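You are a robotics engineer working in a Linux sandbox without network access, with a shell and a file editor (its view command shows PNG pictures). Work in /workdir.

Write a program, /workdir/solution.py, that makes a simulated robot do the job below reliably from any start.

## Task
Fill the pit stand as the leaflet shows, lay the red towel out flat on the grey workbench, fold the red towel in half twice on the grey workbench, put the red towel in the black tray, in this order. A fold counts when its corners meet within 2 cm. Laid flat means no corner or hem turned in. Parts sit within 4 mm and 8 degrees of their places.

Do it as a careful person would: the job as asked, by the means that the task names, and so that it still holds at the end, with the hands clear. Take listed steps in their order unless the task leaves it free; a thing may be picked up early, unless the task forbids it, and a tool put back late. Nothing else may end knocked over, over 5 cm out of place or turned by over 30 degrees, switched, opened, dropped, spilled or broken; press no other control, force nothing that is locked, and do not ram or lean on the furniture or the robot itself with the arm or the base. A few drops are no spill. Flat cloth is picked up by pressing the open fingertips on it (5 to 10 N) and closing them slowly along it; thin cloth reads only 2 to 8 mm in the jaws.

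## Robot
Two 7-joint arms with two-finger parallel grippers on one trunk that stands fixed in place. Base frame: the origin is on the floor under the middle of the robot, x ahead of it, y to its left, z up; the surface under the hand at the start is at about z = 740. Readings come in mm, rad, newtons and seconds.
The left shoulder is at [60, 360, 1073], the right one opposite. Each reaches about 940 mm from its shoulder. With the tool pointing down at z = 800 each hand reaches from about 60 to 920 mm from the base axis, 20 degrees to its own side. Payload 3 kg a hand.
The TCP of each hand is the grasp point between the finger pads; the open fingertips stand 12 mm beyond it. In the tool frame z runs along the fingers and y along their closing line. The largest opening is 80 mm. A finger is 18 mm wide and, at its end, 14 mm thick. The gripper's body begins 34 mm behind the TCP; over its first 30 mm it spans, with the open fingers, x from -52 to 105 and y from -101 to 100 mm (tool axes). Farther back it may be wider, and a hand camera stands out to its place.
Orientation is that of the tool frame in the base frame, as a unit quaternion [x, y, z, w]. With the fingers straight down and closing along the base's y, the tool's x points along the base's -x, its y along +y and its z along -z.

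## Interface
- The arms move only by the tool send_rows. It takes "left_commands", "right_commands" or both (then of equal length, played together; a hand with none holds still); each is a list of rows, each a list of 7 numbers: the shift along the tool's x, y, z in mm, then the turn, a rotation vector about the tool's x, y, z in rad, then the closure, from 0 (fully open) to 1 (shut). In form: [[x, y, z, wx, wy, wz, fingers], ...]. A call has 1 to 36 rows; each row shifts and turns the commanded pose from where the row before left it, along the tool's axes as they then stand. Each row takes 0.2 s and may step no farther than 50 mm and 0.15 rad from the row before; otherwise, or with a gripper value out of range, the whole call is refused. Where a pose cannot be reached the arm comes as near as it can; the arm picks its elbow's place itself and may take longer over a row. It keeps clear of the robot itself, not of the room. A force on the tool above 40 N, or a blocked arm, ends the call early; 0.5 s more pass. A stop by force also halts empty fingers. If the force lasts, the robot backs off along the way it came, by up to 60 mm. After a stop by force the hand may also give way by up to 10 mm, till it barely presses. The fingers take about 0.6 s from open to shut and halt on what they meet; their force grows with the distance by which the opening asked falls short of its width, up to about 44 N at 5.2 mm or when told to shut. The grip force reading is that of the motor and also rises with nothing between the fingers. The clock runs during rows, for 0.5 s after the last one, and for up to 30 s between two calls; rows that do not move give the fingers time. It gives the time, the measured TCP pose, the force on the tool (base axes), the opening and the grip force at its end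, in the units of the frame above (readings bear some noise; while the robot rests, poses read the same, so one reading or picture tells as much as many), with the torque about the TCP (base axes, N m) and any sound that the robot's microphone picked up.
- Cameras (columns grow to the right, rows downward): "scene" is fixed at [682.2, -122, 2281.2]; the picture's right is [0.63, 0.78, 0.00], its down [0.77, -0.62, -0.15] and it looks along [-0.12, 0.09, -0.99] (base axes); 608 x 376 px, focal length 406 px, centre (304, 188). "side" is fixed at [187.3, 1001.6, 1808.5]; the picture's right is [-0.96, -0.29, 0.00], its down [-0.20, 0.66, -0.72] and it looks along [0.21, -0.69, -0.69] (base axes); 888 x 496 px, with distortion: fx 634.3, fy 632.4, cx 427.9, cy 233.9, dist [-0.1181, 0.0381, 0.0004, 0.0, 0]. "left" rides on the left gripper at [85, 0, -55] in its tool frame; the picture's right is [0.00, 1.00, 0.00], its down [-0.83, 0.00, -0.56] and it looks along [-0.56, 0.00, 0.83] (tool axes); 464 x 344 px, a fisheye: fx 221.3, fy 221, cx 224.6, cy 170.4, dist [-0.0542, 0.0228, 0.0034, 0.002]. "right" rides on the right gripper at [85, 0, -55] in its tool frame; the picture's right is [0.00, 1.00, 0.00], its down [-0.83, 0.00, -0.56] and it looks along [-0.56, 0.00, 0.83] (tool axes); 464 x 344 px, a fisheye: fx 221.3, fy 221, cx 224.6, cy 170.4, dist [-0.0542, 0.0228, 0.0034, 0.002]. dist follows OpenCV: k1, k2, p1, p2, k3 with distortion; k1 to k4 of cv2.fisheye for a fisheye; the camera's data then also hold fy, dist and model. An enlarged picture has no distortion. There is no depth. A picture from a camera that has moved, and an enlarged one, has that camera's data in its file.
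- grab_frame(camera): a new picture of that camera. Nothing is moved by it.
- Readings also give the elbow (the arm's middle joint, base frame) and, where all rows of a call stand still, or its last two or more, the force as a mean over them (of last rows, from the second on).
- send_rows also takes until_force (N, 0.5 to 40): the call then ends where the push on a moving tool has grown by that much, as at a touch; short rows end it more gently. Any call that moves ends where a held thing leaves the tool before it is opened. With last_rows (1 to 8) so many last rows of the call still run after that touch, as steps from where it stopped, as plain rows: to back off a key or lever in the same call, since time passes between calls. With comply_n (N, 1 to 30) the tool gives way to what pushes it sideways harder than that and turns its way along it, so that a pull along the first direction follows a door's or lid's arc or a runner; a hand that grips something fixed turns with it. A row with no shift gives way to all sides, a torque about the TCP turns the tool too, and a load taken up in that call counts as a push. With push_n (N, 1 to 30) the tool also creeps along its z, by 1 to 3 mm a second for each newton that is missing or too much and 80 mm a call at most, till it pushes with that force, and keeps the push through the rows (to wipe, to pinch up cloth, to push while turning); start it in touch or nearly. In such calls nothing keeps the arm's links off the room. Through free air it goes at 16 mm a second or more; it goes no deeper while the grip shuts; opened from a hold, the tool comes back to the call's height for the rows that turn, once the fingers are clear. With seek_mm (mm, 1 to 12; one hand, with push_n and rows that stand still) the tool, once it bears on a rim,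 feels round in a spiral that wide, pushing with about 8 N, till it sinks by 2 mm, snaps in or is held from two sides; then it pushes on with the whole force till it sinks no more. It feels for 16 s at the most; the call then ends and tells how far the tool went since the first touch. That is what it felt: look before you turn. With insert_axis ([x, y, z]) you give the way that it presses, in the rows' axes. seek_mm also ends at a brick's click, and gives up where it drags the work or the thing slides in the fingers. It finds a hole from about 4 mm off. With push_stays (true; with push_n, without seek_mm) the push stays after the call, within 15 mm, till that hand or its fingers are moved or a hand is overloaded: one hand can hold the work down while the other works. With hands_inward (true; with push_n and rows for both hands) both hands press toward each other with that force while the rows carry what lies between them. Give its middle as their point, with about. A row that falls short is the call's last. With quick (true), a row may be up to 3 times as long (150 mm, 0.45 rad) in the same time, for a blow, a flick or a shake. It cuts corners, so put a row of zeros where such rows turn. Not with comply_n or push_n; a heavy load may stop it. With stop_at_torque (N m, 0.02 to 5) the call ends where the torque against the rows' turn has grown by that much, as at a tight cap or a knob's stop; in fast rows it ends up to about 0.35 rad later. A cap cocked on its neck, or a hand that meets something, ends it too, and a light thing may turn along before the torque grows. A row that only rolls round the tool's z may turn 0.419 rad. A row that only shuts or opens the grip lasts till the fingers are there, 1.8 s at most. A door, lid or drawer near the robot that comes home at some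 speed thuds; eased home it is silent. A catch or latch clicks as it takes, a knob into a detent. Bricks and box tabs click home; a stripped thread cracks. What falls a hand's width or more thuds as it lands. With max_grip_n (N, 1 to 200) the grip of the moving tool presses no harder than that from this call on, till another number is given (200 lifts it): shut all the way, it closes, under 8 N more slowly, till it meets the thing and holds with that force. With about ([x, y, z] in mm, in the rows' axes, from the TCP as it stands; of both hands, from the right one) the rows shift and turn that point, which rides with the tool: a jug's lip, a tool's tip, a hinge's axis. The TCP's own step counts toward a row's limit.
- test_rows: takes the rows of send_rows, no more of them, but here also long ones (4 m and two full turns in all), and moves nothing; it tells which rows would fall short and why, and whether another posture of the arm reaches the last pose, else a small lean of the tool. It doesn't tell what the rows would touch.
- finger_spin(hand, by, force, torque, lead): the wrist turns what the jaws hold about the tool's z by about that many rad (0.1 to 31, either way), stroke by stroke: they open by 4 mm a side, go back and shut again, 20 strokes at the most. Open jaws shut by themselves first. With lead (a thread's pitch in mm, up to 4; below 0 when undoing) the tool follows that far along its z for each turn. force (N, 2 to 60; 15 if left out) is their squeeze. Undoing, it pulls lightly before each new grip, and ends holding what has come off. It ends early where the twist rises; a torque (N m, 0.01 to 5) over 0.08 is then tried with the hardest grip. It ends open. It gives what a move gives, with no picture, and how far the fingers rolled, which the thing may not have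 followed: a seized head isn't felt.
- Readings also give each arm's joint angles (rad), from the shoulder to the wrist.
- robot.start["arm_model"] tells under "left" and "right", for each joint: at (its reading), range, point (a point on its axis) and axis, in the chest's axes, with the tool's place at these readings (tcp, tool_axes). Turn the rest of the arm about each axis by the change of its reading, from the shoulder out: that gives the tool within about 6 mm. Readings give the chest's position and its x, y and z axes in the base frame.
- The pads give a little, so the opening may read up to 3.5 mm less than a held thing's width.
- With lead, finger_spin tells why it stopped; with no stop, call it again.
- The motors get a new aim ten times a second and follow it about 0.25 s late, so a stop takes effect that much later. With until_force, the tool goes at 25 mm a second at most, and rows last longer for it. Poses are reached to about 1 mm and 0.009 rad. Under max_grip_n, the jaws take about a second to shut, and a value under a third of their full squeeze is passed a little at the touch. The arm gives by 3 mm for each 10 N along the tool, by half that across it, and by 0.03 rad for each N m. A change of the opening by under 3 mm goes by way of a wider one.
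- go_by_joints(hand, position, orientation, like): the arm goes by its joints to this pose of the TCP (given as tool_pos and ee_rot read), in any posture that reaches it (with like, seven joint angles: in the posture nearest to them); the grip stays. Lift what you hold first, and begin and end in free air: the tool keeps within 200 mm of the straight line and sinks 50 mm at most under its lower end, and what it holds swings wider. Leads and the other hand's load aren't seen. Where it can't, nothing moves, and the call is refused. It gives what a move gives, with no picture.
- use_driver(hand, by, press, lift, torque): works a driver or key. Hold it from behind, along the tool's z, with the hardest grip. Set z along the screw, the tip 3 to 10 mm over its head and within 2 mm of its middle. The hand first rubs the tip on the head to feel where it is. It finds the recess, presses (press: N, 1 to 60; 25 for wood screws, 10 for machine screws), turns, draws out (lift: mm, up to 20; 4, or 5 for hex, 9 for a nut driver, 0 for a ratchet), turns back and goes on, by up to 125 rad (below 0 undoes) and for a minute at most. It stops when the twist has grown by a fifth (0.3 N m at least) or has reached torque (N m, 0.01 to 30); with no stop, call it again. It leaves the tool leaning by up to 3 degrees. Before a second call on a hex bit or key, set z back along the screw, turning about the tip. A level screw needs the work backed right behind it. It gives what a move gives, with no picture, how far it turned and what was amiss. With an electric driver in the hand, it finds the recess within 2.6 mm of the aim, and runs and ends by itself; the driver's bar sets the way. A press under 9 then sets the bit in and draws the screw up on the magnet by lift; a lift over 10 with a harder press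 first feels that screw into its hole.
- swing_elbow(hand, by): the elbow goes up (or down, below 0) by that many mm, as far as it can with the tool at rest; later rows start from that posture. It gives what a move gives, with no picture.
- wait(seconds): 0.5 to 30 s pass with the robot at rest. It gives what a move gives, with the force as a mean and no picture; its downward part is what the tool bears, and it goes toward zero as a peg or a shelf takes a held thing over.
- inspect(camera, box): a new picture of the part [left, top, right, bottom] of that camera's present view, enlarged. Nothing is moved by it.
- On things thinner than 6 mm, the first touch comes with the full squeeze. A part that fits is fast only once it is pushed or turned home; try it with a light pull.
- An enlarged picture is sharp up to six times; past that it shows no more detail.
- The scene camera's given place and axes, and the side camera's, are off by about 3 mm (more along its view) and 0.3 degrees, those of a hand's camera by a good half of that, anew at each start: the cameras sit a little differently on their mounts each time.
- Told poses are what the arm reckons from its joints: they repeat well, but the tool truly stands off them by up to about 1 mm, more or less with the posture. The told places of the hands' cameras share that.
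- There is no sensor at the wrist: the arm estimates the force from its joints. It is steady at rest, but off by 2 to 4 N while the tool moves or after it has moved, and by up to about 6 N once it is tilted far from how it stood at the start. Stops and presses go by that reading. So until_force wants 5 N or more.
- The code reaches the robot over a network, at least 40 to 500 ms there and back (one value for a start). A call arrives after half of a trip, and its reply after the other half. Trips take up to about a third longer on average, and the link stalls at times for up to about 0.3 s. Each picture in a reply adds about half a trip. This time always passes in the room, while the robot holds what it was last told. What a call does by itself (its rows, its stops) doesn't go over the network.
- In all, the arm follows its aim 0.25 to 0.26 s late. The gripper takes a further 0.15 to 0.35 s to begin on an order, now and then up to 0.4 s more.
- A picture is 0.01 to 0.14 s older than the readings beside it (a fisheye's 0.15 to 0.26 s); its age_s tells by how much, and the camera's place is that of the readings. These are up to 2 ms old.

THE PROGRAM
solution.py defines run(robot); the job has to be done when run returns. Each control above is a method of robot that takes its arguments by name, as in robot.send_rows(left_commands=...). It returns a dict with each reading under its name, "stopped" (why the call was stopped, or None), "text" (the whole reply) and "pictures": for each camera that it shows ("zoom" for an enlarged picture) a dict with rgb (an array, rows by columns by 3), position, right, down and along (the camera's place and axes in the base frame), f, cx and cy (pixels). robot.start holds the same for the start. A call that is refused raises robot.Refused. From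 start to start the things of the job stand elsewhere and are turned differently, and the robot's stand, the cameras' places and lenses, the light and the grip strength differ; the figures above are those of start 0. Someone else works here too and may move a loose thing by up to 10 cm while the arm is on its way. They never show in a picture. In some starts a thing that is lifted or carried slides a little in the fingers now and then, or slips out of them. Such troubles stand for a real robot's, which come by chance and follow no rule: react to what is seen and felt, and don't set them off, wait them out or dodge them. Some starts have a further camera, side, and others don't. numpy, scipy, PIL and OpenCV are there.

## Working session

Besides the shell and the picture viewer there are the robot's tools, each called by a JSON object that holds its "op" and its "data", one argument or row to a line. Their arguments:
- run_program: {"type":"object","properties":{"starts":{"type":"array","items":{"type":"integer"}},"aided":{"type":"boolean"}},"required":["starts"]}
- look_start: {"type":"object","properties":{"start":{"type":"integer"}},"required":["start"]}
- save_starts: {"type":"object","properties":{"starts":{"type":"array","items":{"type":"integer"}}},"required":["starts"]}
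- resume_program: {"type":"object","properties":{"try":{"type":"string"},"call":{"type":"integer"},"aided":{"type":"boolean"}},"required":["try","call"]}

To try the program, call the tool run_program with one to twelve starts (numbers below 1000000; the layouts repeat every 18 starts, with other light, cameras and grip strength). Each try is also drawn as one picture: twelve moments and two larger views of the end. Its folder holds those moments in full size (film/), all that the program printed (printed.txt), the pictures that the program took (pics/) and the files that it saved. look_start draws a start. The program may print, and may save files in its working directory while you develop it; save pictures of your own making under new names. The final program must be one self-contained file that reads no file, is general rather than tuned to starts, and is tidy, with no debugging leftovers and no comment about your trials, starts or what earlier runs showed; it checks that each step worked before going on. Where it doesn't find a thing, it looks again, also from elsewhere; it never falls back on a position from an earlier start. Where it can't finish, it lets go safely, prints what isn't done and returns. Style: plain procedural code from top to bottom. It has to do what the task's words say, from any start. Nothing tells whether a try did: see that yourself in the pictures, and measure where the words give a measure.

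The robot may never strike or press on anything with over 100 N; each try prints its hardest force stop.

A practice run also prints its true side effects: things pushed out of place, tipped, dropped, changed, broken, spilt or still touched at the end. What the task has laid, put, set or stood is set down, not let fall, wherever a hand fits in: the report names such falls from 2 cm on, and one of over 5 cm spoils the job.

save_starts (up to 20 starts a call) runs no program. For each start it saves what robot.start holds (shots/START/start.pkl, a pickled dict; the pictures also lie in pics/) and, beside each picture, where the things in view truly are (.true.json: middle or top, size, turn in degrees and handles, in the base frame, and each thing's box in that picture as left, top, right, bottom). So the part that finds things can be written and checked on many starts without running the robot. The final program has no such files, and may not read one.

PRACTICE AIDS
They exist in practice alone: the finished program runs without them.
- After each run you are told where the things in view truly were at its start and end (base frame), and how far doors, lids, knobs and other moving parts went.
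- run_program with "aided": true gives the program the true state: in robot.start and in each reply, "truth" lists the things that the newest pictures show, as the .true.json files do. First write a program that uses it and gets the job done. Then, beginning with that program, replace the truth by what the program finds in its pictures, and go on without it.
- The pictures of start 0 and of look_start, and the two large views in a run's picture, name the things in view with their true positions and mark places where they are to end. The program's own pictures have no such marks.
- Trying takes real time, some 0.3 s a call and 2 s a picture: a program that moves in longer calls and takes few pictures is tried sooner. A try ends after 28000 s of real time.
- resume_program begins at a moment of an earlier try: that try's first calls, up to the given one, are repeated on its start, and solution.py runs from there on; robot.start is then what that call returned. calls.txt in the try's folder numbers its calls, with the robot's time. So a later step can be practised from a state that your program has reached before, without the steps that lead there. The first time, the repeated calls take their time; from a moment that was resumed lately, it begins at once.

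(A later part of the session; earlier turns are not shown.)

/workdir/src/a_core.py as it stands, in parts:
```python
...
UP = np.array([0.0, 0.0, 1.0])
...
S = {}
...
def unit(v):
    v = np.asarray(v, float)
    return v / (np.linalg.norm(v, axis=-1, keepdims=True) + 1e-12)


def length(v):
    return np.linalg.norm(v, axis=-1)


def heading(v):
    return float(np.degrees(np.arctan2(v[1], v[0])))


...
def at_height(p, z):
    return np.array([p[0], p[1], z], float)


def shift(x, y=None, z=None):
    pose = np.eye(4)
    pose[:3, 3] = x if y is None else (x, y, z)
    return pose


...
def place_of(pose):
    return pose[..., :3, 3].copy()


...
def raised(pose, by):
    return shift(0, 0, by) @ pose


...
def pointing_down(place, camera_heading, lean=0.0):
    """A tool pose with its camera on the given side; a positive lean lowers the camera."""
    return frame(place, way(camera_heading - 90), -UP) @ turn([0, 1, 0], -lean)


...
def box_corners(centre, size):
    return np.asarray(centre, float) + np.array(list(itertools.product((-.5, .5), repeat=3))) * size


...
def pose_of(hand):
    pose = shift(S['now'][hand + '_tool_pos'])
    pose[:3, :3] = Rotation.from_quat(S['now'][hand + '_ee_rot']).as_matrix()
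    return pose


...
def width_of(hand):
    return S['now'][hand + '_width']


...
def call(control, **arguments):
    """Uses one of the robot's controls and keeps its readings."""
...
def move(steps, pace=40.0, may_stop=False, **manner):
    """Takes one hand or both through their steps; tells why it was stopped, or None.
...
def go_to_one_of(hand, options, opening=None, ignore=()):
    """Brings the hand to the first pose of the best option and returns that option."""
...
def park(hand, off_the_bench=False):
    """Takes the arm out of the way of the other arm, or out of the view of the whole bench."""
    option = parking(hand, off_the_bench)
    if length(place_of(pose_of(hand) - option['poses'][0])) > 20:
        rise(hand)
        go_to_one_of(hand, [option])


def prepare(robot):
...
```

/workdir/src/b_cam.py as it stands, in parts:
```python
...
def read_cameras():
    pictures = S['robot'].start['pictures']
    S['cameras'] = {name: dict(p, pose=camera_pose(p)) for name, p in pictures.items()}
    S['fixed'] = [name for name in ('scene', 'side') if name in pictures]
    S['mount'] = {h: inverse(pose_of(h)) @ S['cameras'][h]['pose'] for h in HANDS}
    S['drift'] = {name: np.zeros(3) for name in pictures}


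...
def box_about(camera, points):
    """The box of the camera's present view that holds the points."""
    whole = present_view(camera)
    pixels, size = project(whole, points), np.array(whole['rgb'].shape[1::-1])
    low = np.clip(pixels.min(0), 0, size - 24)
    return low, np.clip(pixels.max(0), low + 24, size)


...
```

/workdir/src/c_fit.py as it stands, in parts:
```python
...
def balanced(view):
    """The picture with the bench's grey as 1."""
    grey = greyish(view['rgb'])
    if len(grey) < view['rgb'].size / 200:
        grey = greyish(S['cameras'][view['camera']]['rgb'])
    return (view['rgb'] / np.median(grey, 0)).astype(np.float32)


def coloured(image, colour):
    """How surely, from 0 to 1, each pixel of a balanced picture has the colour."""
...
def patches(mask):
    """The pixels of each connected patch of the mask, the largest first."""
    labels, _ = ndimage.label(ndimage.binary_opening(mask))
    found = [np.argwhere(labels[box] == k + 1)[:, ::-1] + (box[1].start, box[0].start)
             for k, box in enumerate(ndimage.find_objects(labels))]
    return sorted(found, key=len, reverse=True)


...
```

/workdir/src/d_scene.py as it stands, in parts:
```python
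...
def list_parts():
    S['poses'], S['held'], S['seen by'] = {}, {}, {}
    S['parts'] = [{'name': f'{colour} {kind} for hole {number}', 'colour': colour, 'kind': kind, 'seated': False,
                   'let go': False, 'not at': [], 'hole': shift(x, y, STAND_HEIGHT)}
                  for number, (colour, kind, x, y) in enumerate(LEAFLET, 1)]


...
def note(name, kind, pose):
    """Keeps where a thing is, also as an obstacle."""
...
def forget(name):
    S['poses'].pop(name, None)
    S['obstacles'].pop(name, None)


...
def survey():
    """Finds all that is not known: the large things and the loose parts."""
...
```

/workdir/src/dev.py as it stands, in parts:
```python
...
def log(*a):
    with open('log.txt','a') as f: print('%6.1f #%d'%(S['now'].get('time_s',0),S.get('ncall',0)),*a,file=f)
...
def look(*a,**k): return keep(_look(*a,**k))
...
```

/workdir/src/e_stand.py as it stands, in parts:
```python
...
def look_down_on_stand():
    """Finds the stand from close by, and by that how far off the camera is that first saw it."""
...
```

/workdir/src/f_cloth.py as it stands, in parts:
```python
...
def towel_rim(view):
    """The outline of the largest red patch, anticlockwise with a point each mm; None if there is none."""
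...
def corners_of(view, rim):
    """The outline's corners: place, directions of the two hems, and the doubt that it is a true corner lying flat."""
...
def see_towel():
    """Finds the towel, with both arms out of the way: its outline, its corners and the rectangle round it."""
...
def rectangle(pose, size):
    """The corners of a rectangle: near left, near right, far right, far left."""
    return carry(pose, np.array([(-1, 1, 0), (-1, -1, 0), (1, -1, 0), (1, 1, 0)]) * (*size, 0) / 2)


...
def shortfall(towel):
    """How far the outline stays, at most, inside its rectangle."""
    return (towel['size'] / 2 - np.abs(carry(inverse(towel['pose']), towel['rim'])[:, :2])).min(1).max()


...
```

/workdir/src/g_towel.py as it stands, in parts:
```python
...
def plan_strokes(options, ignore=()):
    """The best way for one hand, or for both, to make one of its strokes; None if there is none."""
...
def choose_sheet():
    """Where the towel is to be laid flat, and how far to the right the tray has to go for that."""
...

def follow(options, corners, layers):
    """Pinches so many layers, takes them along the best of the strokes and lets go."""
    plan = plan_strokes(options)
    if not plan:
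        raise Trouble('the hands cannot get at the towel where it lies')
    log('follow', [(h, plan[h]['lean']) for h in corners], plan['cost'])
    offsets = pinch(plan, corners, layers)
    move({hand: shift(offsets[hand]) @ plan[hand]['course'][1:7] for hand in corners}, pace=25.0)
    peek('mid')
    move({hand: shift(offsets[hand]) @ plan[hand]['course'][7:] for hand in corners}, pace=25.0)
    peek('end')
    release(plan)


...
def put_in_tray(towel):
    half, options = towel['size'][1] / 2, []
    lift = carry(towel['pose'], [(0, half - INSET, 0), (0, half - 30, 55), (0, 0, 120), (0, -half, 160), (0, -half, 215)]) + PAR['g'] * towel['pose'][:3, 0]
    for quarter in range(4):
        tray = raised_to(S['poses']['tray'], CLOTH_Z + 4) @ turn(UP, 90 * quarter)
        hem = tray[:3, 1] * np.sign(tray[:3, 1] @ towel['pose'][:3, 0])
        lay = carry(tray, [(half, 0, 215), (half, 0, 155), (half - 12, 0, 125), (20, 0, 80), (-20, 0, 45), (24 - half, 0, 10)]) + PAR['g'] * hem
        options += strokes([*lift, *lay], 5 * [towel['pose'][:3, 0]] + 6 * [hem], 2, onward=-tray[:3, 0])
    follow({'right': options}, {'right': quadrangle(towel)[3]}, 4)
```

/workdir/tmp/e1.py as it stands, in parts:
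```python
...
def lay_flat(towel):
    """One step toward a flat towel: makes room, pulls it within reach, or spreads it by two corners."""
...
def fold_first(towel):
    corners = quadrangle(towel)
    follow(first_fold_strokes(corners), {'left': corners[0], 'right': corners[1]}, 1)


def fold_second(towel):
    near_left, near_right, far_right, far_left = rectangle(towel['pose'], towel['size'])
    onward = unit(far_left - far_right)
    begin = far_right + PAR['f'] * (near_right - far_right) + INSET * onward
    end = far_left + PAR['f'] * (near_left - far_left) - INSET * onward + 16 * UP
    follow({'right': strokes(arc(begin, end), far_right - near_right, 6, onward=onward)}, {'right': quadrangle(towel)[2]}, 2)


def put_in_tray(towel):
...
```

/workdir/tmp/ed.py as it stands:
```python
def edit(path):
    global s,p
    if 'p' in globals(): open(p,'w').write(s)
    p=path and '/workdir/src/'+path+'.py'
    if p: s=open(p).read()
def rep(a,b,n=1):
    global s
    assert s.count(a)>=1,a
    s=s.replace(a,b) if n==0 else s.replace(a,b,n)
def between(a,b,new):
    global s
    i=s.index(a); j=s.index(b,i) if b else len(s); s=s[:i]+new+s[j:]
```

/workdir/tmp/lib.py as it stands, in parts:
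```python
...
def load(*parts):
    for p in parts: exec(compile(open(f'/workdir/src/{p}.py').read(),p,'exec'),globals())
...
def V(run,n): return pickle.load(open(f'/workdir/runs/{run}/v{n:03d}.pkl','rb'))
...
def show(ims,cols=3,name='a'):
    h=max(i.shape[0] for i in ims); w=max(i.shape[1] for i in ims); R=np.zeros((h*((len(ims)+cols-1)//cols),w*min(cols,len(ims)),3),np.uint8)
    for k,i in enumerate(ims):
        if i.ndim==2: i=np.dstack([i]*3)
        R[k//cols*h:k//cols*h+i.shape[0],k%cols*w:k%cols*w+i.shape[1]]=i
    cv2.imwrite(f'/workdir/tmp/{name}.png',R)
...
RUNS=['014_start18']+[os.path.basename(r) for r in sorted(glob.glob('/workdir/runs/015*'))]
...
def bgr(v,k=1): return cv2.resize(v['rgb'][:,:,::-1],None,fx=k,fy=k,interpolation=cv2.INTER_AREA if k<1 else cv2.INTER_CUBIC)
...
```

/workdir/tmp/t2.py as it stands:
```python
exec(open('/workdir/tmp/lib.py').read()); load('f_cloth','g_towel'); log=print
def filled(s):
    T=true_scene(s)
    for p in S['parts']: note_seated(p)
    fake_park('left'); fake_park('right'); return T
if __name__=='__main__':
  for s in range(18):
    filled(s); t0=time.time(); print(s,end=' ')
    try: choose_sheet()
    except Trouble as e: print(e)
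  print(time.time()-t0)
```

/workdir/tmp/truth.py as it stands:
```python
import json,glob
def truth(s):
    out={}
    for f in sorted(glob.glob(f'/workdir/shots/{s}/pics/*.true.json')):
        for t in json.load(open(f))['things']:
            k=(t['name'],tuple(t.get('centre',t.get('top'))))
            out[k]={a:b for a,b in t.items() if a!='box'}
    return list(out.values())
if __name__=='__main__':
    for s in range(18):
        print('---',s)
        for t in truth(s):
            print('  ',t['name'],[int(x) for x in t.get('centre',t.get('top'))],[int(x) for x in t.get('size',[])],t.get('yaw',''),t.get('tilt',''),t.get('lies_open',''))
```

```bash
cd /workdir && cat > src/x2.py <<'EOF'
PAR={}
def tw(tag):
    t=[t for t in S.get('lasttruth') or [] if t['name']=='red towel']
    if t:
        c=np.array(t[0]['own_corners']); d=length(c[:,None,:2]-c[None,:,:2])
        log('TOWEL',tag,t[0]['lies_open'],'top',t[0]['top_z'],c.astype(int).tolist(),np.sort(d[np.triu_indices(4,1)]).round())
def peek(tag):
    look('side' if 'side' in S['fixed'] else 'right',box_corners(place_of(pose_of('right'))-60*UP,(300,300,160))); tw(tag)
def seen():
    t=see_towel(); tw('seen'); log('size',t['size'],'short %.0f'%shortfall(t),'quad',quadrangle(t)[:,:2].astype(int).tolist()); return t
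def run(robot):
    prepare(robot); read_cameras(); list_parts(); S.update({'tray moved':np.zeros(3),'spreads':0})
    pickle.dump(robot.start,open('start.pkl','wb'))
    h=int(abs(robot.start['pictures']['scene']['position'][0])*10)
    PAR.update(f=(.5,.33)[h%2],g=(0,20)[h%2]); log(PAR)
    try:
        survey(); look_down_on_stand(); forget('towel')
        for _ in range(7):
            t=seen()
            if shortfall(t)<14 and t['size'].min()>280: break
            lay_flat(t)
        pickle.dump({k:v for k,v in S.items() if k not in('robot','now')},open('S.pkl','wb'))
        fold_first(t); fold_second(seen()); put_in_tray(seen()); seen()
    except Exception as e: log(traceback.format_exc()); print(repr(e))
EOF
./mk a_core b_cam c_fit d_scene e_stand f_cloth g_towel dev x2
cat > tmp/t3.py <<'EOF'
__name__='x'; exec(open('/workdir/tmp/t2.py').read()); log=lambda *a: a[0] in('drag','spread','follow') and print(*a,end=' | ')
class Done(Exception): pass
def pinch(*a): raise Done()
def travel(*a): raise Done()
PAR=dict(f=.5,g=0)
def tr(f,*a):
    try: f(*a)
    except Done: pass
    except Trouble as e: print('!!',e,end=' | ')
for r in RUNS:
    s=int(r.split('start')[1])%18; filled(s); S['spreads']=0; print(s,end=' '); t0=time.time()
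    v=V(r,9); rim=towel_rim(v); towel={'corners':corners_of(v,rim)}
    sheet,aside=choose_sheet()
    if aside: tr(lay_flat,towel); note('tray','tray',shift(0,-aside,0)@S['poses']['tray'])
    tr(lay_flat,towel)
    quadrangle=lambda t: rectangle(t['pose'],t['size'])
    tr(fold_second,{'pose':sheet@shift(73,0,0),'size':np.array([147,312])})
    tr(put_in_tray,{'pose':sheet@shift(73,78,0),'size':np.array([147,156])})
    print('%.0fs'%(time.time()-t0))
EOF
OMP_NUM_THREADS=1 python3 tmp/t3.py | sed -E 's/([0-9]\.[0-9])[0-9]+/\1/g'
```

```text
0 drag right [-76.6 140.4   0.  ] (0, 0) | follow [('right', (180, 0))] 1.2 | !! the hands cannot get at the towel where it lies | 4s
1 drag right [-134.0  174.4   -0.  ] (0, 0) | follow [('right', (180, 0))] 1.2 | !! the hands cannot get at the towel where it lies | 4s
2 drag right [-171.6  221.2     0.  ] (0, 0) | follow [('right', (180, 0))] 1.2 | !! the hands cannot get at the towel where it lies | 4s
3 spread (180, 0) (0, -10) 6.6 | follow [('right', (180, 0))] 1.2 | !! the hands cannot get at the towel where it lies | 3s
4 drag right [-123.2  144.6    0.  ] (0, 0) | follow [('right', (180, 0))] 1.2 | !! the hands cannot get at the towel where it lies | 4s
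5 drag right [-70.2  71.1   0.  ] (0, 0) | follow [('right', (180, 0))] 1.1 | !! the hands cannot get at the towel where it lies | 5s
6 drag right [-78.0 103.9   0.  ] (0, 0) | follow [('right', (180, 0))] 1.1 | !! the hands cannot get at the towel where it lies | 5s
9 drag right [-84.4  98.8   0.  ] (0, 0) | follow [('right', (180, 0))] 1.1 | !! the hands cannot get at the towel where it lies | 5s
10 spread (180, 0) (0, -20) 9.2 | follow [('right', (180, 0))] 1.1 | !! the hands cannot get at the towel where it lies | 5s
12 drag right [-154.8  156.2   -0.  ] (0, 0) | follow [('right', (180, 0))] 1.2 | !! the hands cannot get at the towel where it lies | 5s
14 drag right [-97.9 126.5   0.  ] (0, 0) | follow [('right', (180, 0))] 1.3 | !! the hands cannot get at the towel where it lies | 4s
15 drag right [-165.2  145.2    0.  ] (0, 0) | follow [('right', (180, 0))] 1.1 | !! the hands cannot get at the towel where it lies | 5s
16 drag right [-100.6  161.1    0.  ] (0, 0) | follow [('right', (180, 0))] 1.2 | !! the hands cannot get at the towel where it lies | 4s
```

```bash
cd /workdir && cat > tmp/e1.py <<'EOF'
exec(open('/workdir/tmp/ed.py').read())
edit('g_towel')
rep("def follow(options, corners, layers):","def follow(options, corners, layers, ignore=()):")
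rep("""    plan = plan_strokes(options)
""","""    plan = plan_strokes(options, ignore)
""")
rep("quadrangle(towel)[3]}, 4)","quadrangle(towel)[3]}, 4, ['tray'])")
edit(None)
EOF
python3 tmp/e1.py; ./mk a_core b_cam c_fit d_scene e_stand f_cloth g_towel dev x2; OMP_NUM_THREADS=1 python3 tmp/t3.py | grep -c '!!'
```

```text
0
```

{"op": "run_program", "data": {
  "starts": [20,21,23,27],
  "aided": true
}}

```text
start 20: the program ran to its end; ended at 352 s after 166 calls; force stops 0; side effects: none; picture: runs/019_start20/film.png
truly, at the start (base frame, mm): pit stand middle [446.0, 336.0, 751.0], turned -101.0 degrees; red oil tube middle [754.0, 160.0, 779.0], turned -24.0 degrees; yellow oil tube middle [591.0, 508.0, 779.0], turned -92.0 degrees; green oil tube middle [744.0, 327.0, 779.0], turned 42.0 degrees; hard case battery middle [530.0, 484.0, 769.0], turned -163.0 degrees; hard case battery middle [687.0, 141.0, 769.0], turned -6.0 degrees; purple nut driver middle [596.0, 290.0, 754.0], turned -90.0 degrees; orange nut driver middle [596.0, 386.0, 754.0], turned -90.0 degrees; teal nut driver middle [596.0, 194.0, 754.0], turned -90.0 degrees; pink nut driver middle [596.0, 338.0, 754.0], turned -90.0 degrees; silver nut driver middle [596.0, 242.0, 754.0], turned -90.0 degrees; red towel middle [778.0, -360.0, 759.0], its own corners [[756.0, -335.0, 743.0], [670.0, -404.0, 743.0], [888.0, -458.0, 744.0], [825.0, -215.0, 744.0]], 38% lying open; grey workbench top [770.0, 40.0, 740.0], turned 90.0 degrees; towel tray top [489.0, -333.0, 744.0], turned -89.0 degrees; pit kit board middle [630.0, 290.0, 743.0], turned -90.0 degrees; black tray middle [489.0, -333.0, 755.0], turned -89.0 degrees
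truly, at the end (base frame, mm): pit stand middle [446.0, 336.0, 751.0], turned -101.0 degrees; red oil tube middle [754.0, 160.0, 779.0], turned -24.0 degrees; yellow oil tube middle [591.0, 508.0, 779.0], turned -92.0 degrees; green oil tube middle [744.0, 327.0, 779.0], turned 42.0 degrees; hard case battery middle [530.0, 484.0, 769.0], turned -163.0 degrees; hard case battery middle [688.0, 142.0, 769.0], turned -3.0 degrees; purple nut driver middle [596.0, 290.0, 754.0], turned -90.0 degrees; orange nut driver middle [596.0, 386.0, 754.0], turned -90.0 degrees; teal nut driver middle [596.0, 194.0, 754.0], turned -90.0 degrees; pink nut driver middle [596.0, 338.0, 754.0], turned -90.0 degrees; silver nut driver middle [596.0, 242.0, 754.0], turned -90.0 degrees; red towel middle [679.0, 3.0, 752.0], its own corners [[749.0, 69.0, 761.0], [739.0, 35.0, 743.0], [778.0, 18.0, 746.0], [780.0, 89.0, 743.0]], 32% lying open; grey workbench top [770.0, 40.0, 740.0], turned 90.0 degrees; towel tray top [489.0, -333.0, 744.0], turned -89.0 degrees
Trouble('the hands cannot get at the towel where it lies')

start 21: the program ran to its end; ended at 282 s after 139 calls; force stops 0; side effects: towel tray was pushed out of place; picture: runs/019_start21/film.png
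truly, at the start (base frame, mm): pit stand middle [326.0, 386.0, 751.0], turned -86.0 degrees; red oil tube middle [520.0, 205.0, 779.0], turned -15.0 degrees; yellow oil tube middle [646.0, 308.0, 779.0], turned 105.0 degrees; green oil tube middle [576.0, 413.0, 785.0], turned -38.0 degrees; hard case battery middle [683.0, 375.0, 769.0], turned 145.0 degrees; hard case battery middle [410.0, 178.0, 769.0], turned -75.0 degrees; purple nut driver middle [496.0, 340.0, 754.0], turned -90.0 degrees; orange nut driver middle [496.0, 436.0, 754.0], turned -90.0 degrees; teal nut driver middle [496.0, 244.0, 754.0], turned -90.0 degrees; pink nut driver middle [496.0, 388.0, 754.0], turned -90.0 degrees; silver nut driver middle [496.0, 292.0, 754.0], turned -90.0 degrees; red towel middle [700.0, -229.0, 759.0], its own corners [[665.0, -208.0, 743.0], [618.0, -326.0, 743.0], [835.0, -287.0, 744.0], [669.0, -76.0, 744.0]], 42% lying open; grey workbench top [670.0, 90.0, 740.0], turned 90.0 degrees; towel tray top [393.0, -282.0, 744.0], turned -96.0 degrees; pit kit board middle [530.0, 340.0, 743.0], turned -90.0 degrees; black tray middle [393.0, -282.0, 755.0], turned -96.0 degrees
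truly, at the end (base frame, mm): pit stand middle [326.0, 386.0, 751.0], turned -86.0 degrees; red oil tube middle [520.0, 205.0, 779.0], turned -15.0 degrees; yellow oil tube middle [646.0, 308.0, 779.0], turned 105.0 degrees; green oil tube middle [576.0, 413.0, 785.0], turned -38.0 degrees; hard case battery middle [683.0, 375.0, 769.0], turned 145.0 degrees; hard case battery middle [410.0, 178.0, 769.0], turned -75.0 degrees; purple nut driver middle [496.0, 340.0, 754.0], turned -90.0 degrees; orange nut driver middle [496.0, 436.0, 754.0], turned -90.0 degrees; teal nut driver middle [496.0, 244.0, 754.0], turned -90.0 degrees; pink nut driver middle [496.0, 388.0, 754.0], turned -90.0 degrees; silver nut driver middle [496.0, 292.0, 754.0], turned -90.0 degrees; red towel middle [568.0, 47.0, 751.0], its own corners [[592.0, 154.0, 743.0], [681.0, -11.0, 743.0], [597.0, 160.0, 753.0], [625.0, 156.0, 743.0]], 35% lying open; grey workbench top [670.0, 90.0, 740.0], turned 90.0 degrees; towel tray top [392.0, -345.0, 744.0], turned -96.0 degrees
Trouble('the hands cannot get at the towel where it lies')

start 23: the program ran to its end; ended at 103 s after 72 calls; force stops 0; side effects: towel tray was pushed out of place; pit towel is still touched; picture: runs/019_start23/film.png
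truly, at the start (base frame, mm): pit stand middle [332.0, 299.0, 751.0], turned -95.0 degrees; red oil tube middle [669.0, 175.0, 779.0], turned 86.0 degrees; yellow oil tube middle [480.0, 156.0, 779.0], turned 0.0 degrees; green oil tube middle [673.0, 223.0, 779.0], turned 12.0 degrees; hard case battery middle [586.0, 377.0, 775.0], turned -158.0 degrees; hard case battery middle [650.0, 355.0, 769.0], turned 6.0 degrees; purple nut driver middle [496.0, 290.0, 754.0], turned -90.0 degrees; orange nut driver middle [496.0, 386.0, 754.0], turned -90.0 degrees; teal nut driver middle [496.0, 194.0, 754.0], turned -90.0 degrees; pink nut driver middle [496.0, 338.0, 754.0], turned -90.0 degrees; silver nut driver middle [496.0, 242.0, 754.0], turned -90.0 degrees; red towel middle [686.0, -277.0, 758.0], its own corners [[669.0, -256.0, 743.0], [577.0, -318.0, 743.0], [793.0, -379.0, 743.0], [739.0, -134.0, 744.0]], 37% lying open; grey workbench top [670.0, 40.0, 740.0], turned 90.0 degrees; towel tray top [397.0, -271.0, 744.0], turned -80.0 degrees; pit kit board middle [530.0, 290.0, 743.0], turned -90.0 degrees; black tray middle [397.0, -271.0, 755.0], turned -80.0 degrees
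truly, at the end (base frame, mm): pit stand middle [332.0, 299.0, 751.0], turned -95.0 degrees; red oil tube middle [669.0, 175.0, 779.0], turned 86.0 degrees; yellow oil tube middle [480.0, 156.0, 779.0], turned 0.0 degrees; green oil tube middle [673.0, 223.0, 779.0], turned 12.0 degrees; hard case battery middle [586.0, 377.0, 775.0], turned -158.0 degrees; hard case battery middle [650.0, 355.0, 769.0], turned 6.0 degrees; purple nut driver middle [496.0, 290.0, 754.0], turned -90.0 degrees; orange nut driver middle [496.0, 386.0, 754.0], turned -90.0 degrees; teal nut driver middle [496.0, 194.0, 754.0], turned -90.0 degrees; pink nut driver middle [496.0, 338.0, 754.0], turned -90.0 degrees; silver nut driver middle [496.0, 242.0, 754.0], turned -90.0 degrees; red towel middle [686.0, -278.0, 758.0], its own corners [[669.0, -256.0, 743.0], [577.0, -318.0, 743.0], [794.0, -379.0, 744.0], [739.0, -134.0, 744.0]], 38% lying open; grey workbench top [670.0, 40.0, 740.0], turned 90.0 degrees; towel tray top [397.0, -392.0, 744.0], turned -79.0 degrees; pit stand leaflet middle [835.0, 201.0, 873.0], turned -95.0 degrees; black tray middle [397.0, -392.0, 755.0], turned -79.0 degrees
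Trouble('the towel is no longer where it was')

start 27: the program ran to its end; ended at 258 s after 267 calls; force stops 0; side effects: towel tray was pushed out of place; picture: runs/019_start27/film.png
truly, at the start (base frame, mm): pit stand middle [355.0, 290.0, 751.0], turned -90.0 degrees; red oil tube middle [630.0, 122.0, 779.0], turned 15.0 degrees; yellow oil tube middle [665.0, 214.0, 779.0], turned 144.0 degrees; green oil tube middle [678.0, 304.0, 779.0], turned 95.0 degrees; hard case battery middle [275.0, 328.0, 769.0], turned 21.0 degrees; hard case battery middle [681.0, 389.0, 769.0], turned 72.0 degrees; purple nut driver middle [496.0, 290.0, 754.0], turned -90.0 degrees; orange nut driver middle [496.0, 386.0, 754.0], turned -90.0 degrees; teal nut driver middle [496.0, 194.0, 754.0], turned -90.0 degrees; pink nut driver middle [496.0, 338.0, 754.0], turned -90.0 degrees; silver nut driver middle [496.0, 242.0, 754.0], turned -90.0 degrees; red towel middle [686.0, -309.0, 758.0], its own corners [[666.0, -287.0, 743.0], [573.0, -346.0, 743.0], [814.0, -394.0, 744.0], [749.0, -175.0, 744.0]], 37% lying open; grey workbench top [670.0, 40.0, 740.0], turned 90.0 degrees; towel tray top [395.0, -267.0, 744.0], turned -87.0 degrees; pit kit board middle [530.0, 290.0, 743.0], turned -90.0 degrees; black tray middle [395.0, -267.0, 755.0], turned -87.0 degrees
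truly, at the end (base frame, mm): pit stand middle [355.0, 290.0, 751.0], turned -90.0 degrees; red oil tube middle [630.0, 122.0, 779.0], turned 15.0 degrees; yellow oil tube middle [665.0, 214.0, 779.0], turned 144.0 degrees; green oil tube middle [678.0, 304.0, 779.0], turned 95.0 degrees; hard case battery middle [275.0, 328.0, 769.0], turned 21.0 degrees; hard case battery middle [681.0, 389.0, 769.0], turned 72.0 degrees; purple nut driver middle [496.0, 290.0, 754.0], turned -90.0 degrees; orange nut driver middle [496.0, 386.0, 754.0], turned -90.0 degrees; teal nut driver middle [496.0, 194.0, 754.0], turned -90.0 degrees; pink nut driver middle [496.0, 338.0, 754.0], turned -90.0 degrees; silver nut driver middle [496.0, 242.0, 754.0], turned -90.0 degrees; red towel middle [686.0, -309.0, 758.0], its own corners [[666.0, -287.0, 743.0], [573.0, -346.0, 743.0], [814.0, -394.0, 744.0], [749.0, -175.0, 744.0]], 37% lying open; grey workbench top [670.0, 40.0, 740.0], turned 90.0 degrees; towel tray top [398.0, -437.0, 744.0], turned -87.0 degrees
Trouble('the hands cannot get at the towel where it lies')
```

```bash
cd /workdir && cat > tmp/tl <<'EOF'
#!/bin/bash
grep -E "TOWEL|pinched|pairs|drag|spread|follow|size|tray|TROUBLE|heard|stopped|\{'f|$2" runs/$1/log.txt | grep -v 'view ' | sed -E 's/array//g; s/np.float[0-9]*//g; s/([0-9]\.[0-9][0-9])[0-9]+/\1/g; s/ +/ /g; s/, /,/g' | cut -c1-190
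EOF
chmod +x tmp/tl; tmp/tl 019_start21 corner; echo; tmp/tl 019_start20 XXX | grep -v -E 'size'; echo; tmp/tl 019_start23 corner | tail -5; grep -B1 -E 'TOWEL' runs/019_start21/log.txt | grep view | awk '{printf $4" "}'; echo; grep -B1 -E 'TOWEL' runs/019_start20/log.txt | grep view | awk '{printf $4" "}'
```

```text
 0.0 #0 {'f': 0.5,'g': 0}
 60.0 #29 TOWEL seen 0.42 top 804.0 [[665,-208,743],[618,-326,743],[835,-287,744],[669,-76,744]] [127. 132. 187. 220. 255. 268.]
 60.0 #29 size [227.2 245.3] short 64 quad [[666,-84],[619,-330],[835,-289],[789,-116]]
 72.0 #32 tray share 0.84 [ 0.7 3.4 -0. ]
 87.4 #46 tray moved [ -0.8 -62.7 -0. ]
 87.4 #52 TOWEL seen 0.42 top 804.0 [[665,-208,743],[618,-326,743],[835,-287,744],[669,-76,744]] [127. 132. 187. 220. 255. 268.]
 87.4 #52 size [227.4 245.4] short 64 quad [[666,-84],[620,-331],[835,-289],[787,-115]]
 87.4 #52 pairs [(([671. ,-79.5]),([ 835.3,-289.2]),(2.0),(1.2)),(([ 835.3,-289.2]),([ 618.1,-329.2]),(1.2),(5.5))]
 87.4 #52 spread (180,0) (0,-10) 6.17
 115.7 #60 corner left [-2.1 2.9 0. ]
 115.7 #61 corner right [0.8 2.6 0. ]
 118.7 #63 corner left [-1.1 2.5 0. ]
 118.7 #64 corner right [ 0.7 -0.3 0. ]
 124.8 #65 pinched [('left',(755.8),4.2),('right',(756.7),0.0)]
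 130.1 #67 pinched [('right',(756.4),3.9)]
 160.1 #84 TOWEL seen 1.0 top 756.0 [[610,147,744],[669,-166,745],[378,-213,747],[329,93,756]] [286. 295. 310. 319. 427. 428.]
 160.1 #84 size [299.7 320.4] short 6 quad [[328,94],[378,-214],[669,-166],[610,144]]
 160.1 #84 follow [('left',(180,0)),('right',(180,0))] 5.16
 176.3 #90 corner left [ 0.2 -5. 0. ]
 176.3 #91 corner right [-0.6 0.7 0. ]
 179.5 #93 corner left [-1.2 -4.2 0. ]
 179.5 #94 corner right [-0.4 -0.4 0. ]
 185.2 #95 pinched [('left',(756.1),3.5),('right',(760.0),2.5)]
 188.4 #97 TOWEL mid 0.59 top 868.0 [[594,155,745],[662,-156,745],[522,-186,854],[469,117,868]] [131. 143. 308. 318. 334. 349.]
 192.3 #99 TOWEL end 0.48 top 771.0 [[591,154,743],[658,-152,741],[652,-163,753],[594,138,771]] [ 13. 16. 297. 307. 313. 323.]
 226.2 #115 TOWEL seen 0.53 top 758.0 [[594,154,743],[660,-154,743],[670,-157,751],[627,155,743]] [ 10. 33. 311. 315. 315. 320.]
 226.2 #115 size [163.1 321.8] short 15 quad [[467,125],[531,-182],[670,-157],[626,153]]
 226.2 #115 follow [('right',(180,-20))] 5.24
 238.5 #120 corner right [2.5 1.7 0. ]
 240.8 #122 corner right [5.2 0.3 0. ]
 245.2 #123 pinched [('right',(764.8),3.3)]
 248.2 #125 TOWEL mid 0.43 top 871.0 [[595,153,743],[658,-154,752],[643,8,856],[627,155,743]] [ 32. 148. 153. 163. 311. 313.]
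 252.1 #127 TOWEL end 0.35 top 773.0 [[592,154,743],[681,-10,743],[595,160,752],[625,156,743]] [ 7. 30. 33. 175. 187. 191.]
 278.5 #139 TOWEL seen 0.35 top 772.0 [[592,154,743],[681,-11,743],[597,160,753],[625,156,743]] [ 8. 28. 33. 176. 187. 191.]
 278.5 #139 size [175.1 239. ] short 51 quad [[466,124],[507,-29],[676,-22],[624,154]]
 fold_first(t); fold_second(seen()); put_in_tray(seen()); seen()
 File "solution.py",line 1942,in put_in_tray
 follow({'right': options},{'right': quadrangle(towel)[3]},4,['tray'])
 File "solution.py",line 1911,in follow

 0.0 #0 {'f': 0.5,'g': 0}
 67.9 #30 TOWEL seen 0.38 top 799.0 [[756,-335,743],[670,-404,743],[888,-458,744],[825,-215,744]] [110. 138. 180. 225. 244. 251.]
 67.9 #30 pairs [(([ 826.4,-217. ]),([ 889.9,-457.1]),(1.4),(0.7)),(([ 672.3,-405.3]),([ 889.9,-457.1]),(3.4),(0.7))]
 67.9 #30 drag right [-155.8 232.7 0. ] (0,0)
 93.3 #38 pinched [('right',(755.1),4.1)]
 110.7 #49 TOWEL seen 0.83 top 777.0 [[650,-226,743],[756,-393,743],[910,-143,747],[647,17,743]] [198. 243. 273. 294. 308. 424.]
 110.7 #49 pairs [(([ 910.4,-143.8]),([ 759.1,-392.9]),(0.7),(1.5)),(([649. ,15.9]),([ 910.4,-143.8]),(2.1),(0.7))]
 110.7 #49 drag right [-99.1 356.5 0. ] (180,0)
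 136.1 #57 pinched [('right',(755.3),4.1)]
 151.2 #68 TOWEL seen 0.51 top 802.0 [[618,-157,743],[661,-11,793],[889,-104,748],[648,90,743]] [102. 152. 246. 249. 276. 309.]
 151.2 #68 pairs [(([650.1,89.3]),([ 890.2,-103.8]),(1.5),(3.3)),(([650.1,89.3]),([ 596.3,-179.2]),(1.5),(4.1))]
 151.2 #68 drag right [-203.1 -84.7 0. ] (0,0)
 171.8 #74 pinched [('right',(755.1),4.4)]
 183.5 #85 TOWEL seen 0.57 top 794.0 [[619,-171,743],[554,-71,794],[691,119,743],[414,-9,744]] [119. 153. 234. 261. 299. 305.]
 183.5 #85 pairs [(([692.,119.]),([415.6,-11.1]),(2.4),(1.4)),(([415.6,-11.1]),([ 619.9,-208.4]),(1.4),(3.9))]
 183.5 #85 spread (180,-10) (180,0) 9.70
 215.4 #96 pinched [('left',(758.7),2.1),('right',(755.5),6.4)]
 243.7 #113 TOWEL seen 0.99 top 755.0 [[676,-252,743],[761,53,743],[476,129,743],[405,-167,744]] [284. 295. 304. 317. 418. 430.]
 243.7 #113 follow [('left',(0,0)),('right',(180,0))] 5.11
 271.1 #124 pinched [('left',(755.3),3.5),('right',(755.3),4.1)]
 274.5 #126 TOWEL mid 0.57 top 869.0 [[669,-245,743],[745,63,743],[617,95,854],[540,-208,849]] [132. 134. 313. 317. 340. 344.]
 278.4 #128 TOWEL end 0.45 top 770.0 [[667,-242,743],[741,55,742],[744,62,757],[660,-245,752]] [ 8. 8. 306. 311. 314. 318.]
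 309.1 #144 TOWEL seen 0.55 top 764.0 [[665,-244,743],[740,59,743],[778,44,749],[688,-252,757]] [ 24. 41. 309. 309. 312. 315.]
 309.1 #144 follow [('right',(180,0))] 3.92
 326.8 #150 pinched [('right',(758.3),5.1)]
 330.1 #152 TOWEL mid 0.32 top 895.0 [[647,-120,843],[741,42,743],[780,27,748],[707,-136,877]] [ 42. 62. 179. 181. 187. 198.]
 334.1 #154 TOWEL end 0.27 top 807.0 [[689,22,770],[739,42,742],[779,27,746],[769,91,763]] [ 43. 54. 57. 65. 90. 106.]
 347.9 #166 TOWEL seen 0.32 top 775.0 [[749,69,761],[739,35,743],[778,18,746],[780,89,743]] [35. 37. 43. 59. 68. 71.]
 fold_first(t); fold_second(seen()); put_in_tray(seen()); seen()
 File "solution.py",line 1942,in put_in_tray
 follow({'right': options},{'right': quadrangle(towel)[3]},4,['tray'])
 File "solution.py",line 1911,in follow

 spread(plan,corners)
 File "solution.py",line 1866,in spread
 pinch(plan,{hand: corners[hand]['place'] for hand in HANDS})
 look_at_corner(hand,corner + offsets[hand])
 File "solution.py",line 1672,in look_at_corner
5 8 13 18 19 20 23 24 25 
6 9 12 15 20 25 26 27 30 31 32 
```

```bash
cd /workdir && cat > tmp/tv.py <<'EOF'
# tv.py size cols run:n ...
exec(open('/workdir/tmp/lib.py').read())
W=int(sys.argv[1]); ims=[]
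for a in sys.argv[3:]:
    if ':' in a: run,a=a.split(':'); run=os.path.basename(glob.glob('/workdir/runs/%s*'%run.replace('_','_start'))[0])
    v=V(run,int(a)); im=bgr(v)
    if 'along' not in v:
        m=patches(coloured(balanced(v),'towel')>.5)[0]; c=(m.min(0)+m.max(0))/2; w=int(np.ptp(m,axis=0).max()+50); im=cv2.getRectSubPix(im,(w,w),tuple(map(float,c)))
    k=W/max(im.shape[:2]); im=cv2.resize(im,None,fx=k,fy=k,interpolation=cv2.INTER_AREA); im=cv2.convertScaleAbs(im,alpha=1.35); cv2.putText(im,run[-2:]+':'+a,(3,14),0,.5,(0,255,255),1); ims.append(im)
show(ims,int(sys.argv[2]))
EOF
python3 tmp/tv.py 380 4 019_21:13 16 18 19 20 23 24 25 019_20:9 25 26 27 30 31 32 019_23:$(ls runs/019_start23 | grep '^v' | tail -1 | tr -dc 0-9)
```

```text
(no output)
```

View /workdir/tmp/a.png

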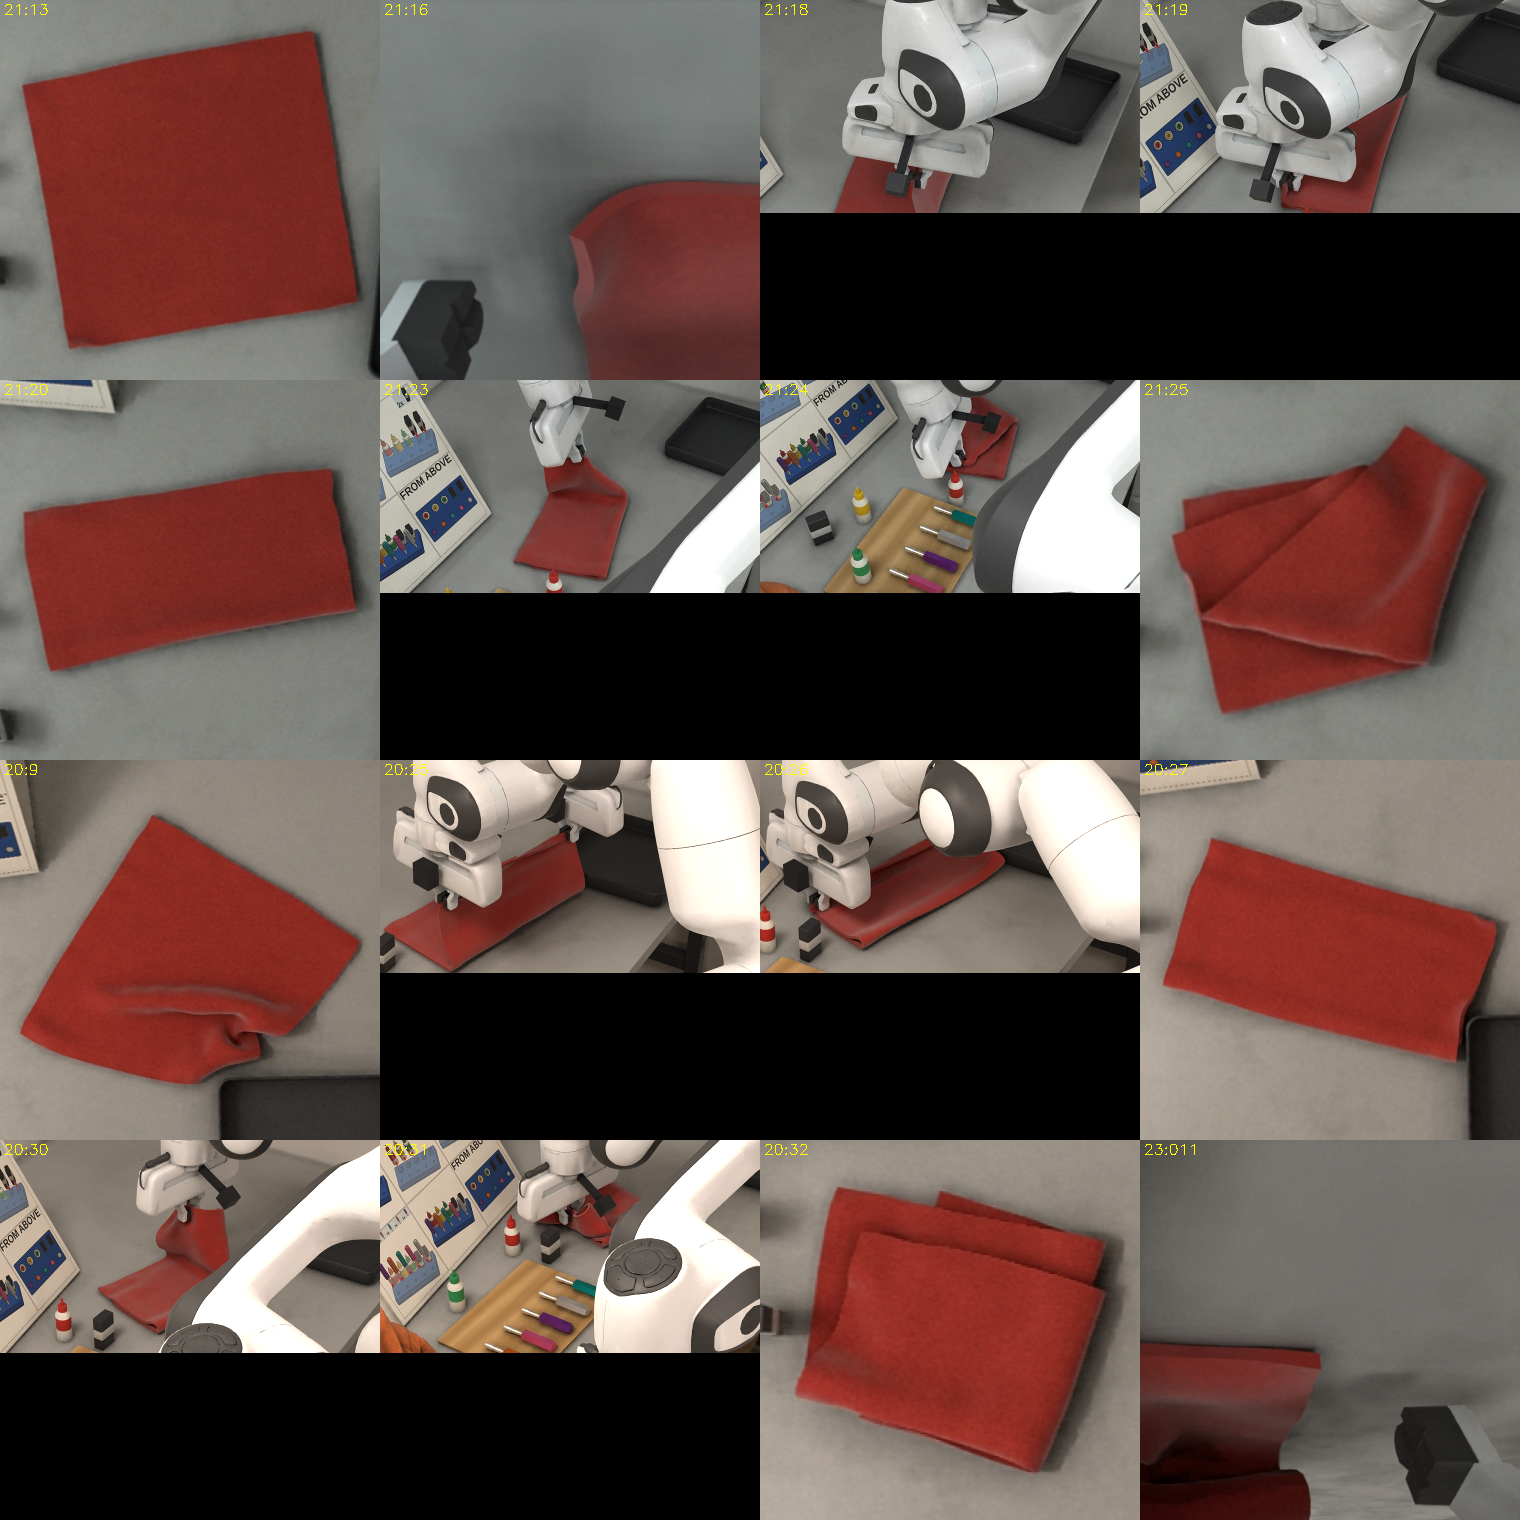

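```bash
cd /workdir
python3 - <<'EOF'
import pickle,base64,zlib,numpy as np
s=pickle.load(open('/workdir/runs/019_start21/start.pkl','rb'))
open('/workdir/src/shim.py','w').write('''
ARM=%r
def resume(robot):
    st=dict(robot.start); st.update(robot.wait(seconds=0.5)); st['pictures']={}; st['arm_model']=ARM; st.setdefault('chest position',%r)
    for c in ('scene','side','left','right'):
        try: st['pictures'][c]=robot.grab_frame(camera=c)['pictures'][c]
        except robot.Refused: pass
    class R:
        start=st
        def __getattr__(self,k): return getattr(robot,k)
    prepare(R()); read_cameras(); list_parts()
def true_towel():
    call('inspect',camera='scene',box=[int(x) for x in np.ravel(box_about('scene',box_corners((560,-80,740),(500,700,0))))]); return S['truth']['red towel']
'''%(s['arm_model'],s['chest position']))
EOF
cat > src/x3.py <<'EOF'
def run(robot):
    resume(robot)
    first=True; k=0
    for op,n,F in [(44,1,7),(44,10,7),(60,1,7),(60,12,7),(76,16,7),(76,1,7),(30,8,7),(44,10,4),(60,12,4),(44,10,12),(60,12,12),(30,8,12)]:
        t=true_towel(); c=np.array(t['own_corners']); a,b=(c[0]+c[3])/2,(c[1]+c[2])/2; u=unit(at_height(b-a,0)); v=np.cross(u,UP)
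        p=at_height(a+(b-a)*(.5,.22,.78)[k%3]+v*(50,100)[k//3%2],762); k+=1
        T=pointing_down(p,heading(v)+180)@shift(0,0,-12)
        if first: park('right'); go_to_one_of('right',[{'poses':[raised(T,100),T],'cost':0}]); first=False
        S['opening']['right']=op; move({'right':[raised(T,30),T]})
        move({'right':8*[op]+list(np.linspace(op,0,n+1)[1:])+3*[0.]},push_n=F,may_stop=True)
        z,w=pose_of('right')[2,3],width_of('right')
        move({'right':[raised(T,25)]},may_stop=True); look('right',box_corners(p,(160,160,60))); t=true_towel()
        print(op,n,F,'z %.1f w %.1f -> %.1f'%(z,w,width_of('right')),t['top_z'],(np.array(t['own_corners'])-c)@u)
        move({'right':[raised(T,-6),12.,24.,40.,60.,raised(T,30)]},may_stop=True)
EOF
./mk a_core b_cam c_fit d_scene e_stand f_cloth g_towel dev shim x3; grep -n " 226\.. s" runs/019_start21/calls.txt | tail -2;  grep -n " 160\.. s" runs/019_start21/calls.txt | tail -1
```

```text
109:109 226.2 s go_by_joints
110:110 226.6 s inspect
79:79 160.5 s inspect
```

{"op": "resume_program", "data": {
  "try": "019_start21",
  "call": 109,
  "aided": true
}}

```text
start 21: the program ran to its end; ended at 434 s after 91 calls; force stops 0; side effects: towel tray was pushed out of place; picture: runs/020_start21/film.png
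truly, at the start (base frame, mm): pit stand middle [326.0, 386.0, 751.0], turned -86.0 degrees; red oil tube middle [520.0, 205.0, 779.0], turned -15.0 degrees; yellow oil tube middle [646.0, 308.0, 779.0], turned 105.0 degrees; green oil tube middle [576.0, 413.0, 785.0], turned -38.0 degrees; hard case battery middle [683.0, 375.0, 769.0], turned 145.0 degrees; hard case battery middle [410.0, 178.0, 769.0], turned -75.0 degrees; purple nut driver middle [496.0, 340.0, 754.0], turned -90.0 degrees; orange nut driver middle [496.0, 436.0, 754.0], turned -90.0 degrees; teal nut driver middle [496.0, 244.0, 754.0], turned -90.0 degrees; pink nut driver middle [496.0, 388.0, 754.0], turned -90.0 degrees; silver nut driver middle [496.0, 292.0, 754.0], turned -90.0 degrees; red towel middle [700.0, -229.0, 759.0], its own corners [[665.0, -208.0, 743.0], [618.0, -326.0, 743.0], [835.0, -287.0, 744.0], [669.0, -76.0, 744.0]], 42% lying open; grey workbench top [670.0, 90.0, 740.0], turned 90.0 degrees; towel tray top [393.0, -282.0, 744.0], turned -96.0 degrees; pit kit board middle [530.0, 340.0, 743.0], turned -90.0 degrees; black tray middle [393.0, -282.0, 755.0], turned -96.0 degrees
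truly, at the end (base frame, mm): pit stand middle [326.0, 386.0, 751.0], turned -86.0 degrees; red oil tube middle [520.0, 205.0, 779.0], turned -15.0 degrees; yellow oil tube middle [646.0, 308.0, 779.0], turned 105.0 degrees; green oil tube middle [576.0, 413.0, 785.0], turned -38.0 degrees; hard case battery middle [683.0, 375.0, 769.0], turned 145.0 degrees; hard case battery middle [410.0, 178.0, 769.0], turned -75.0 degrees; purple nut driver middle [496.0, 340.0, 754.0], turned -90.0 degrees; orange nut driver middle [496.0, 436.0, 754.0], turned -90.0 degrees; teal nut driver middle [496.0, 244.0, 754.0], turned -90.0 degrees; pink nut driver middle [496.0, 388.0, 754.0], turned -90.0 degrees; silver nut driver middle [496.0, 292.0, 754.0], turned -90.0 degrees; red towel middle [564.0, -8.0, 751.0], its own corners [[584.0, 156.0, 744.0], [614.0, -140.0, 743.0], [636.0, -153.0, 744.0], [624.0, 139.0, 743.0]], 44% lying open; grey workbench top [670.0, 90.0, 740.0], turned 90.0 degrees; towel tray top [392.0, -345.0, 744.0], turned -96.0 degrees; black tray middle [392.0, -345.0, 755.0], turned -96.0 degrees; pit kit board middle [530.0, 340.0, 743.0], turned -90.0 degrees
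44 1 7 z 760.5 w 8.2 -> 7.9 802.0 [ 26.1 -38.3 -40.1  27.9]
44 10 7 z 758.9 w 3.9 -> 3.9 797.0 [-4.2  0.   0.  24.6]
60 1 7 z 759.0 w 1.0 -> 0.6 777.0 [0.  2.4 2.4 0. ]
60 12 7 z 760.0 w 9.0 -> 8.9 813.0 [ 25.7 -21.9 -22.7  23.3]
76 16 7 z 760.2 w 16.8 -> 0.0 790.0 [-3.7  0.   0.  -9.4]
76 1 7 z 762.9 w 9.7 -> 8.5 809.0 [-3.   0.6 18.1 -4. ]
30 8 7 z 761.0 w 8.0 -> 7.8 806.0 [  0.8  -6.9 -14.7   1.9]
44 10 4 z 760.6 w 4.4 -> 4.2 799.0 [-5.  0.  0. 17.]
60 12 4 z 760.9 w 9.8 -> 9.6 823.0 [  2.  -23.1 -21.    3. ]
44 10 12 z 760.3 w 25.2 -> 7.2 800.0 [14.4  4.3  3.5 12.5]
60 12 12 z 760.2 w 12.1 -> 7.9 803.0 [ -3.7   0.    0.  -25.6]
30 8 12 z 759.5 w 5.0 -> 4.2 796.0 [ 0.8  5.2 10.   9. ]
```

```bash
cd /workdir; python3 tmp/tv.py 300 6 020_21:1 2 3 4 5 6 7 8 9 10 11 12
```

```text
(no output)
```

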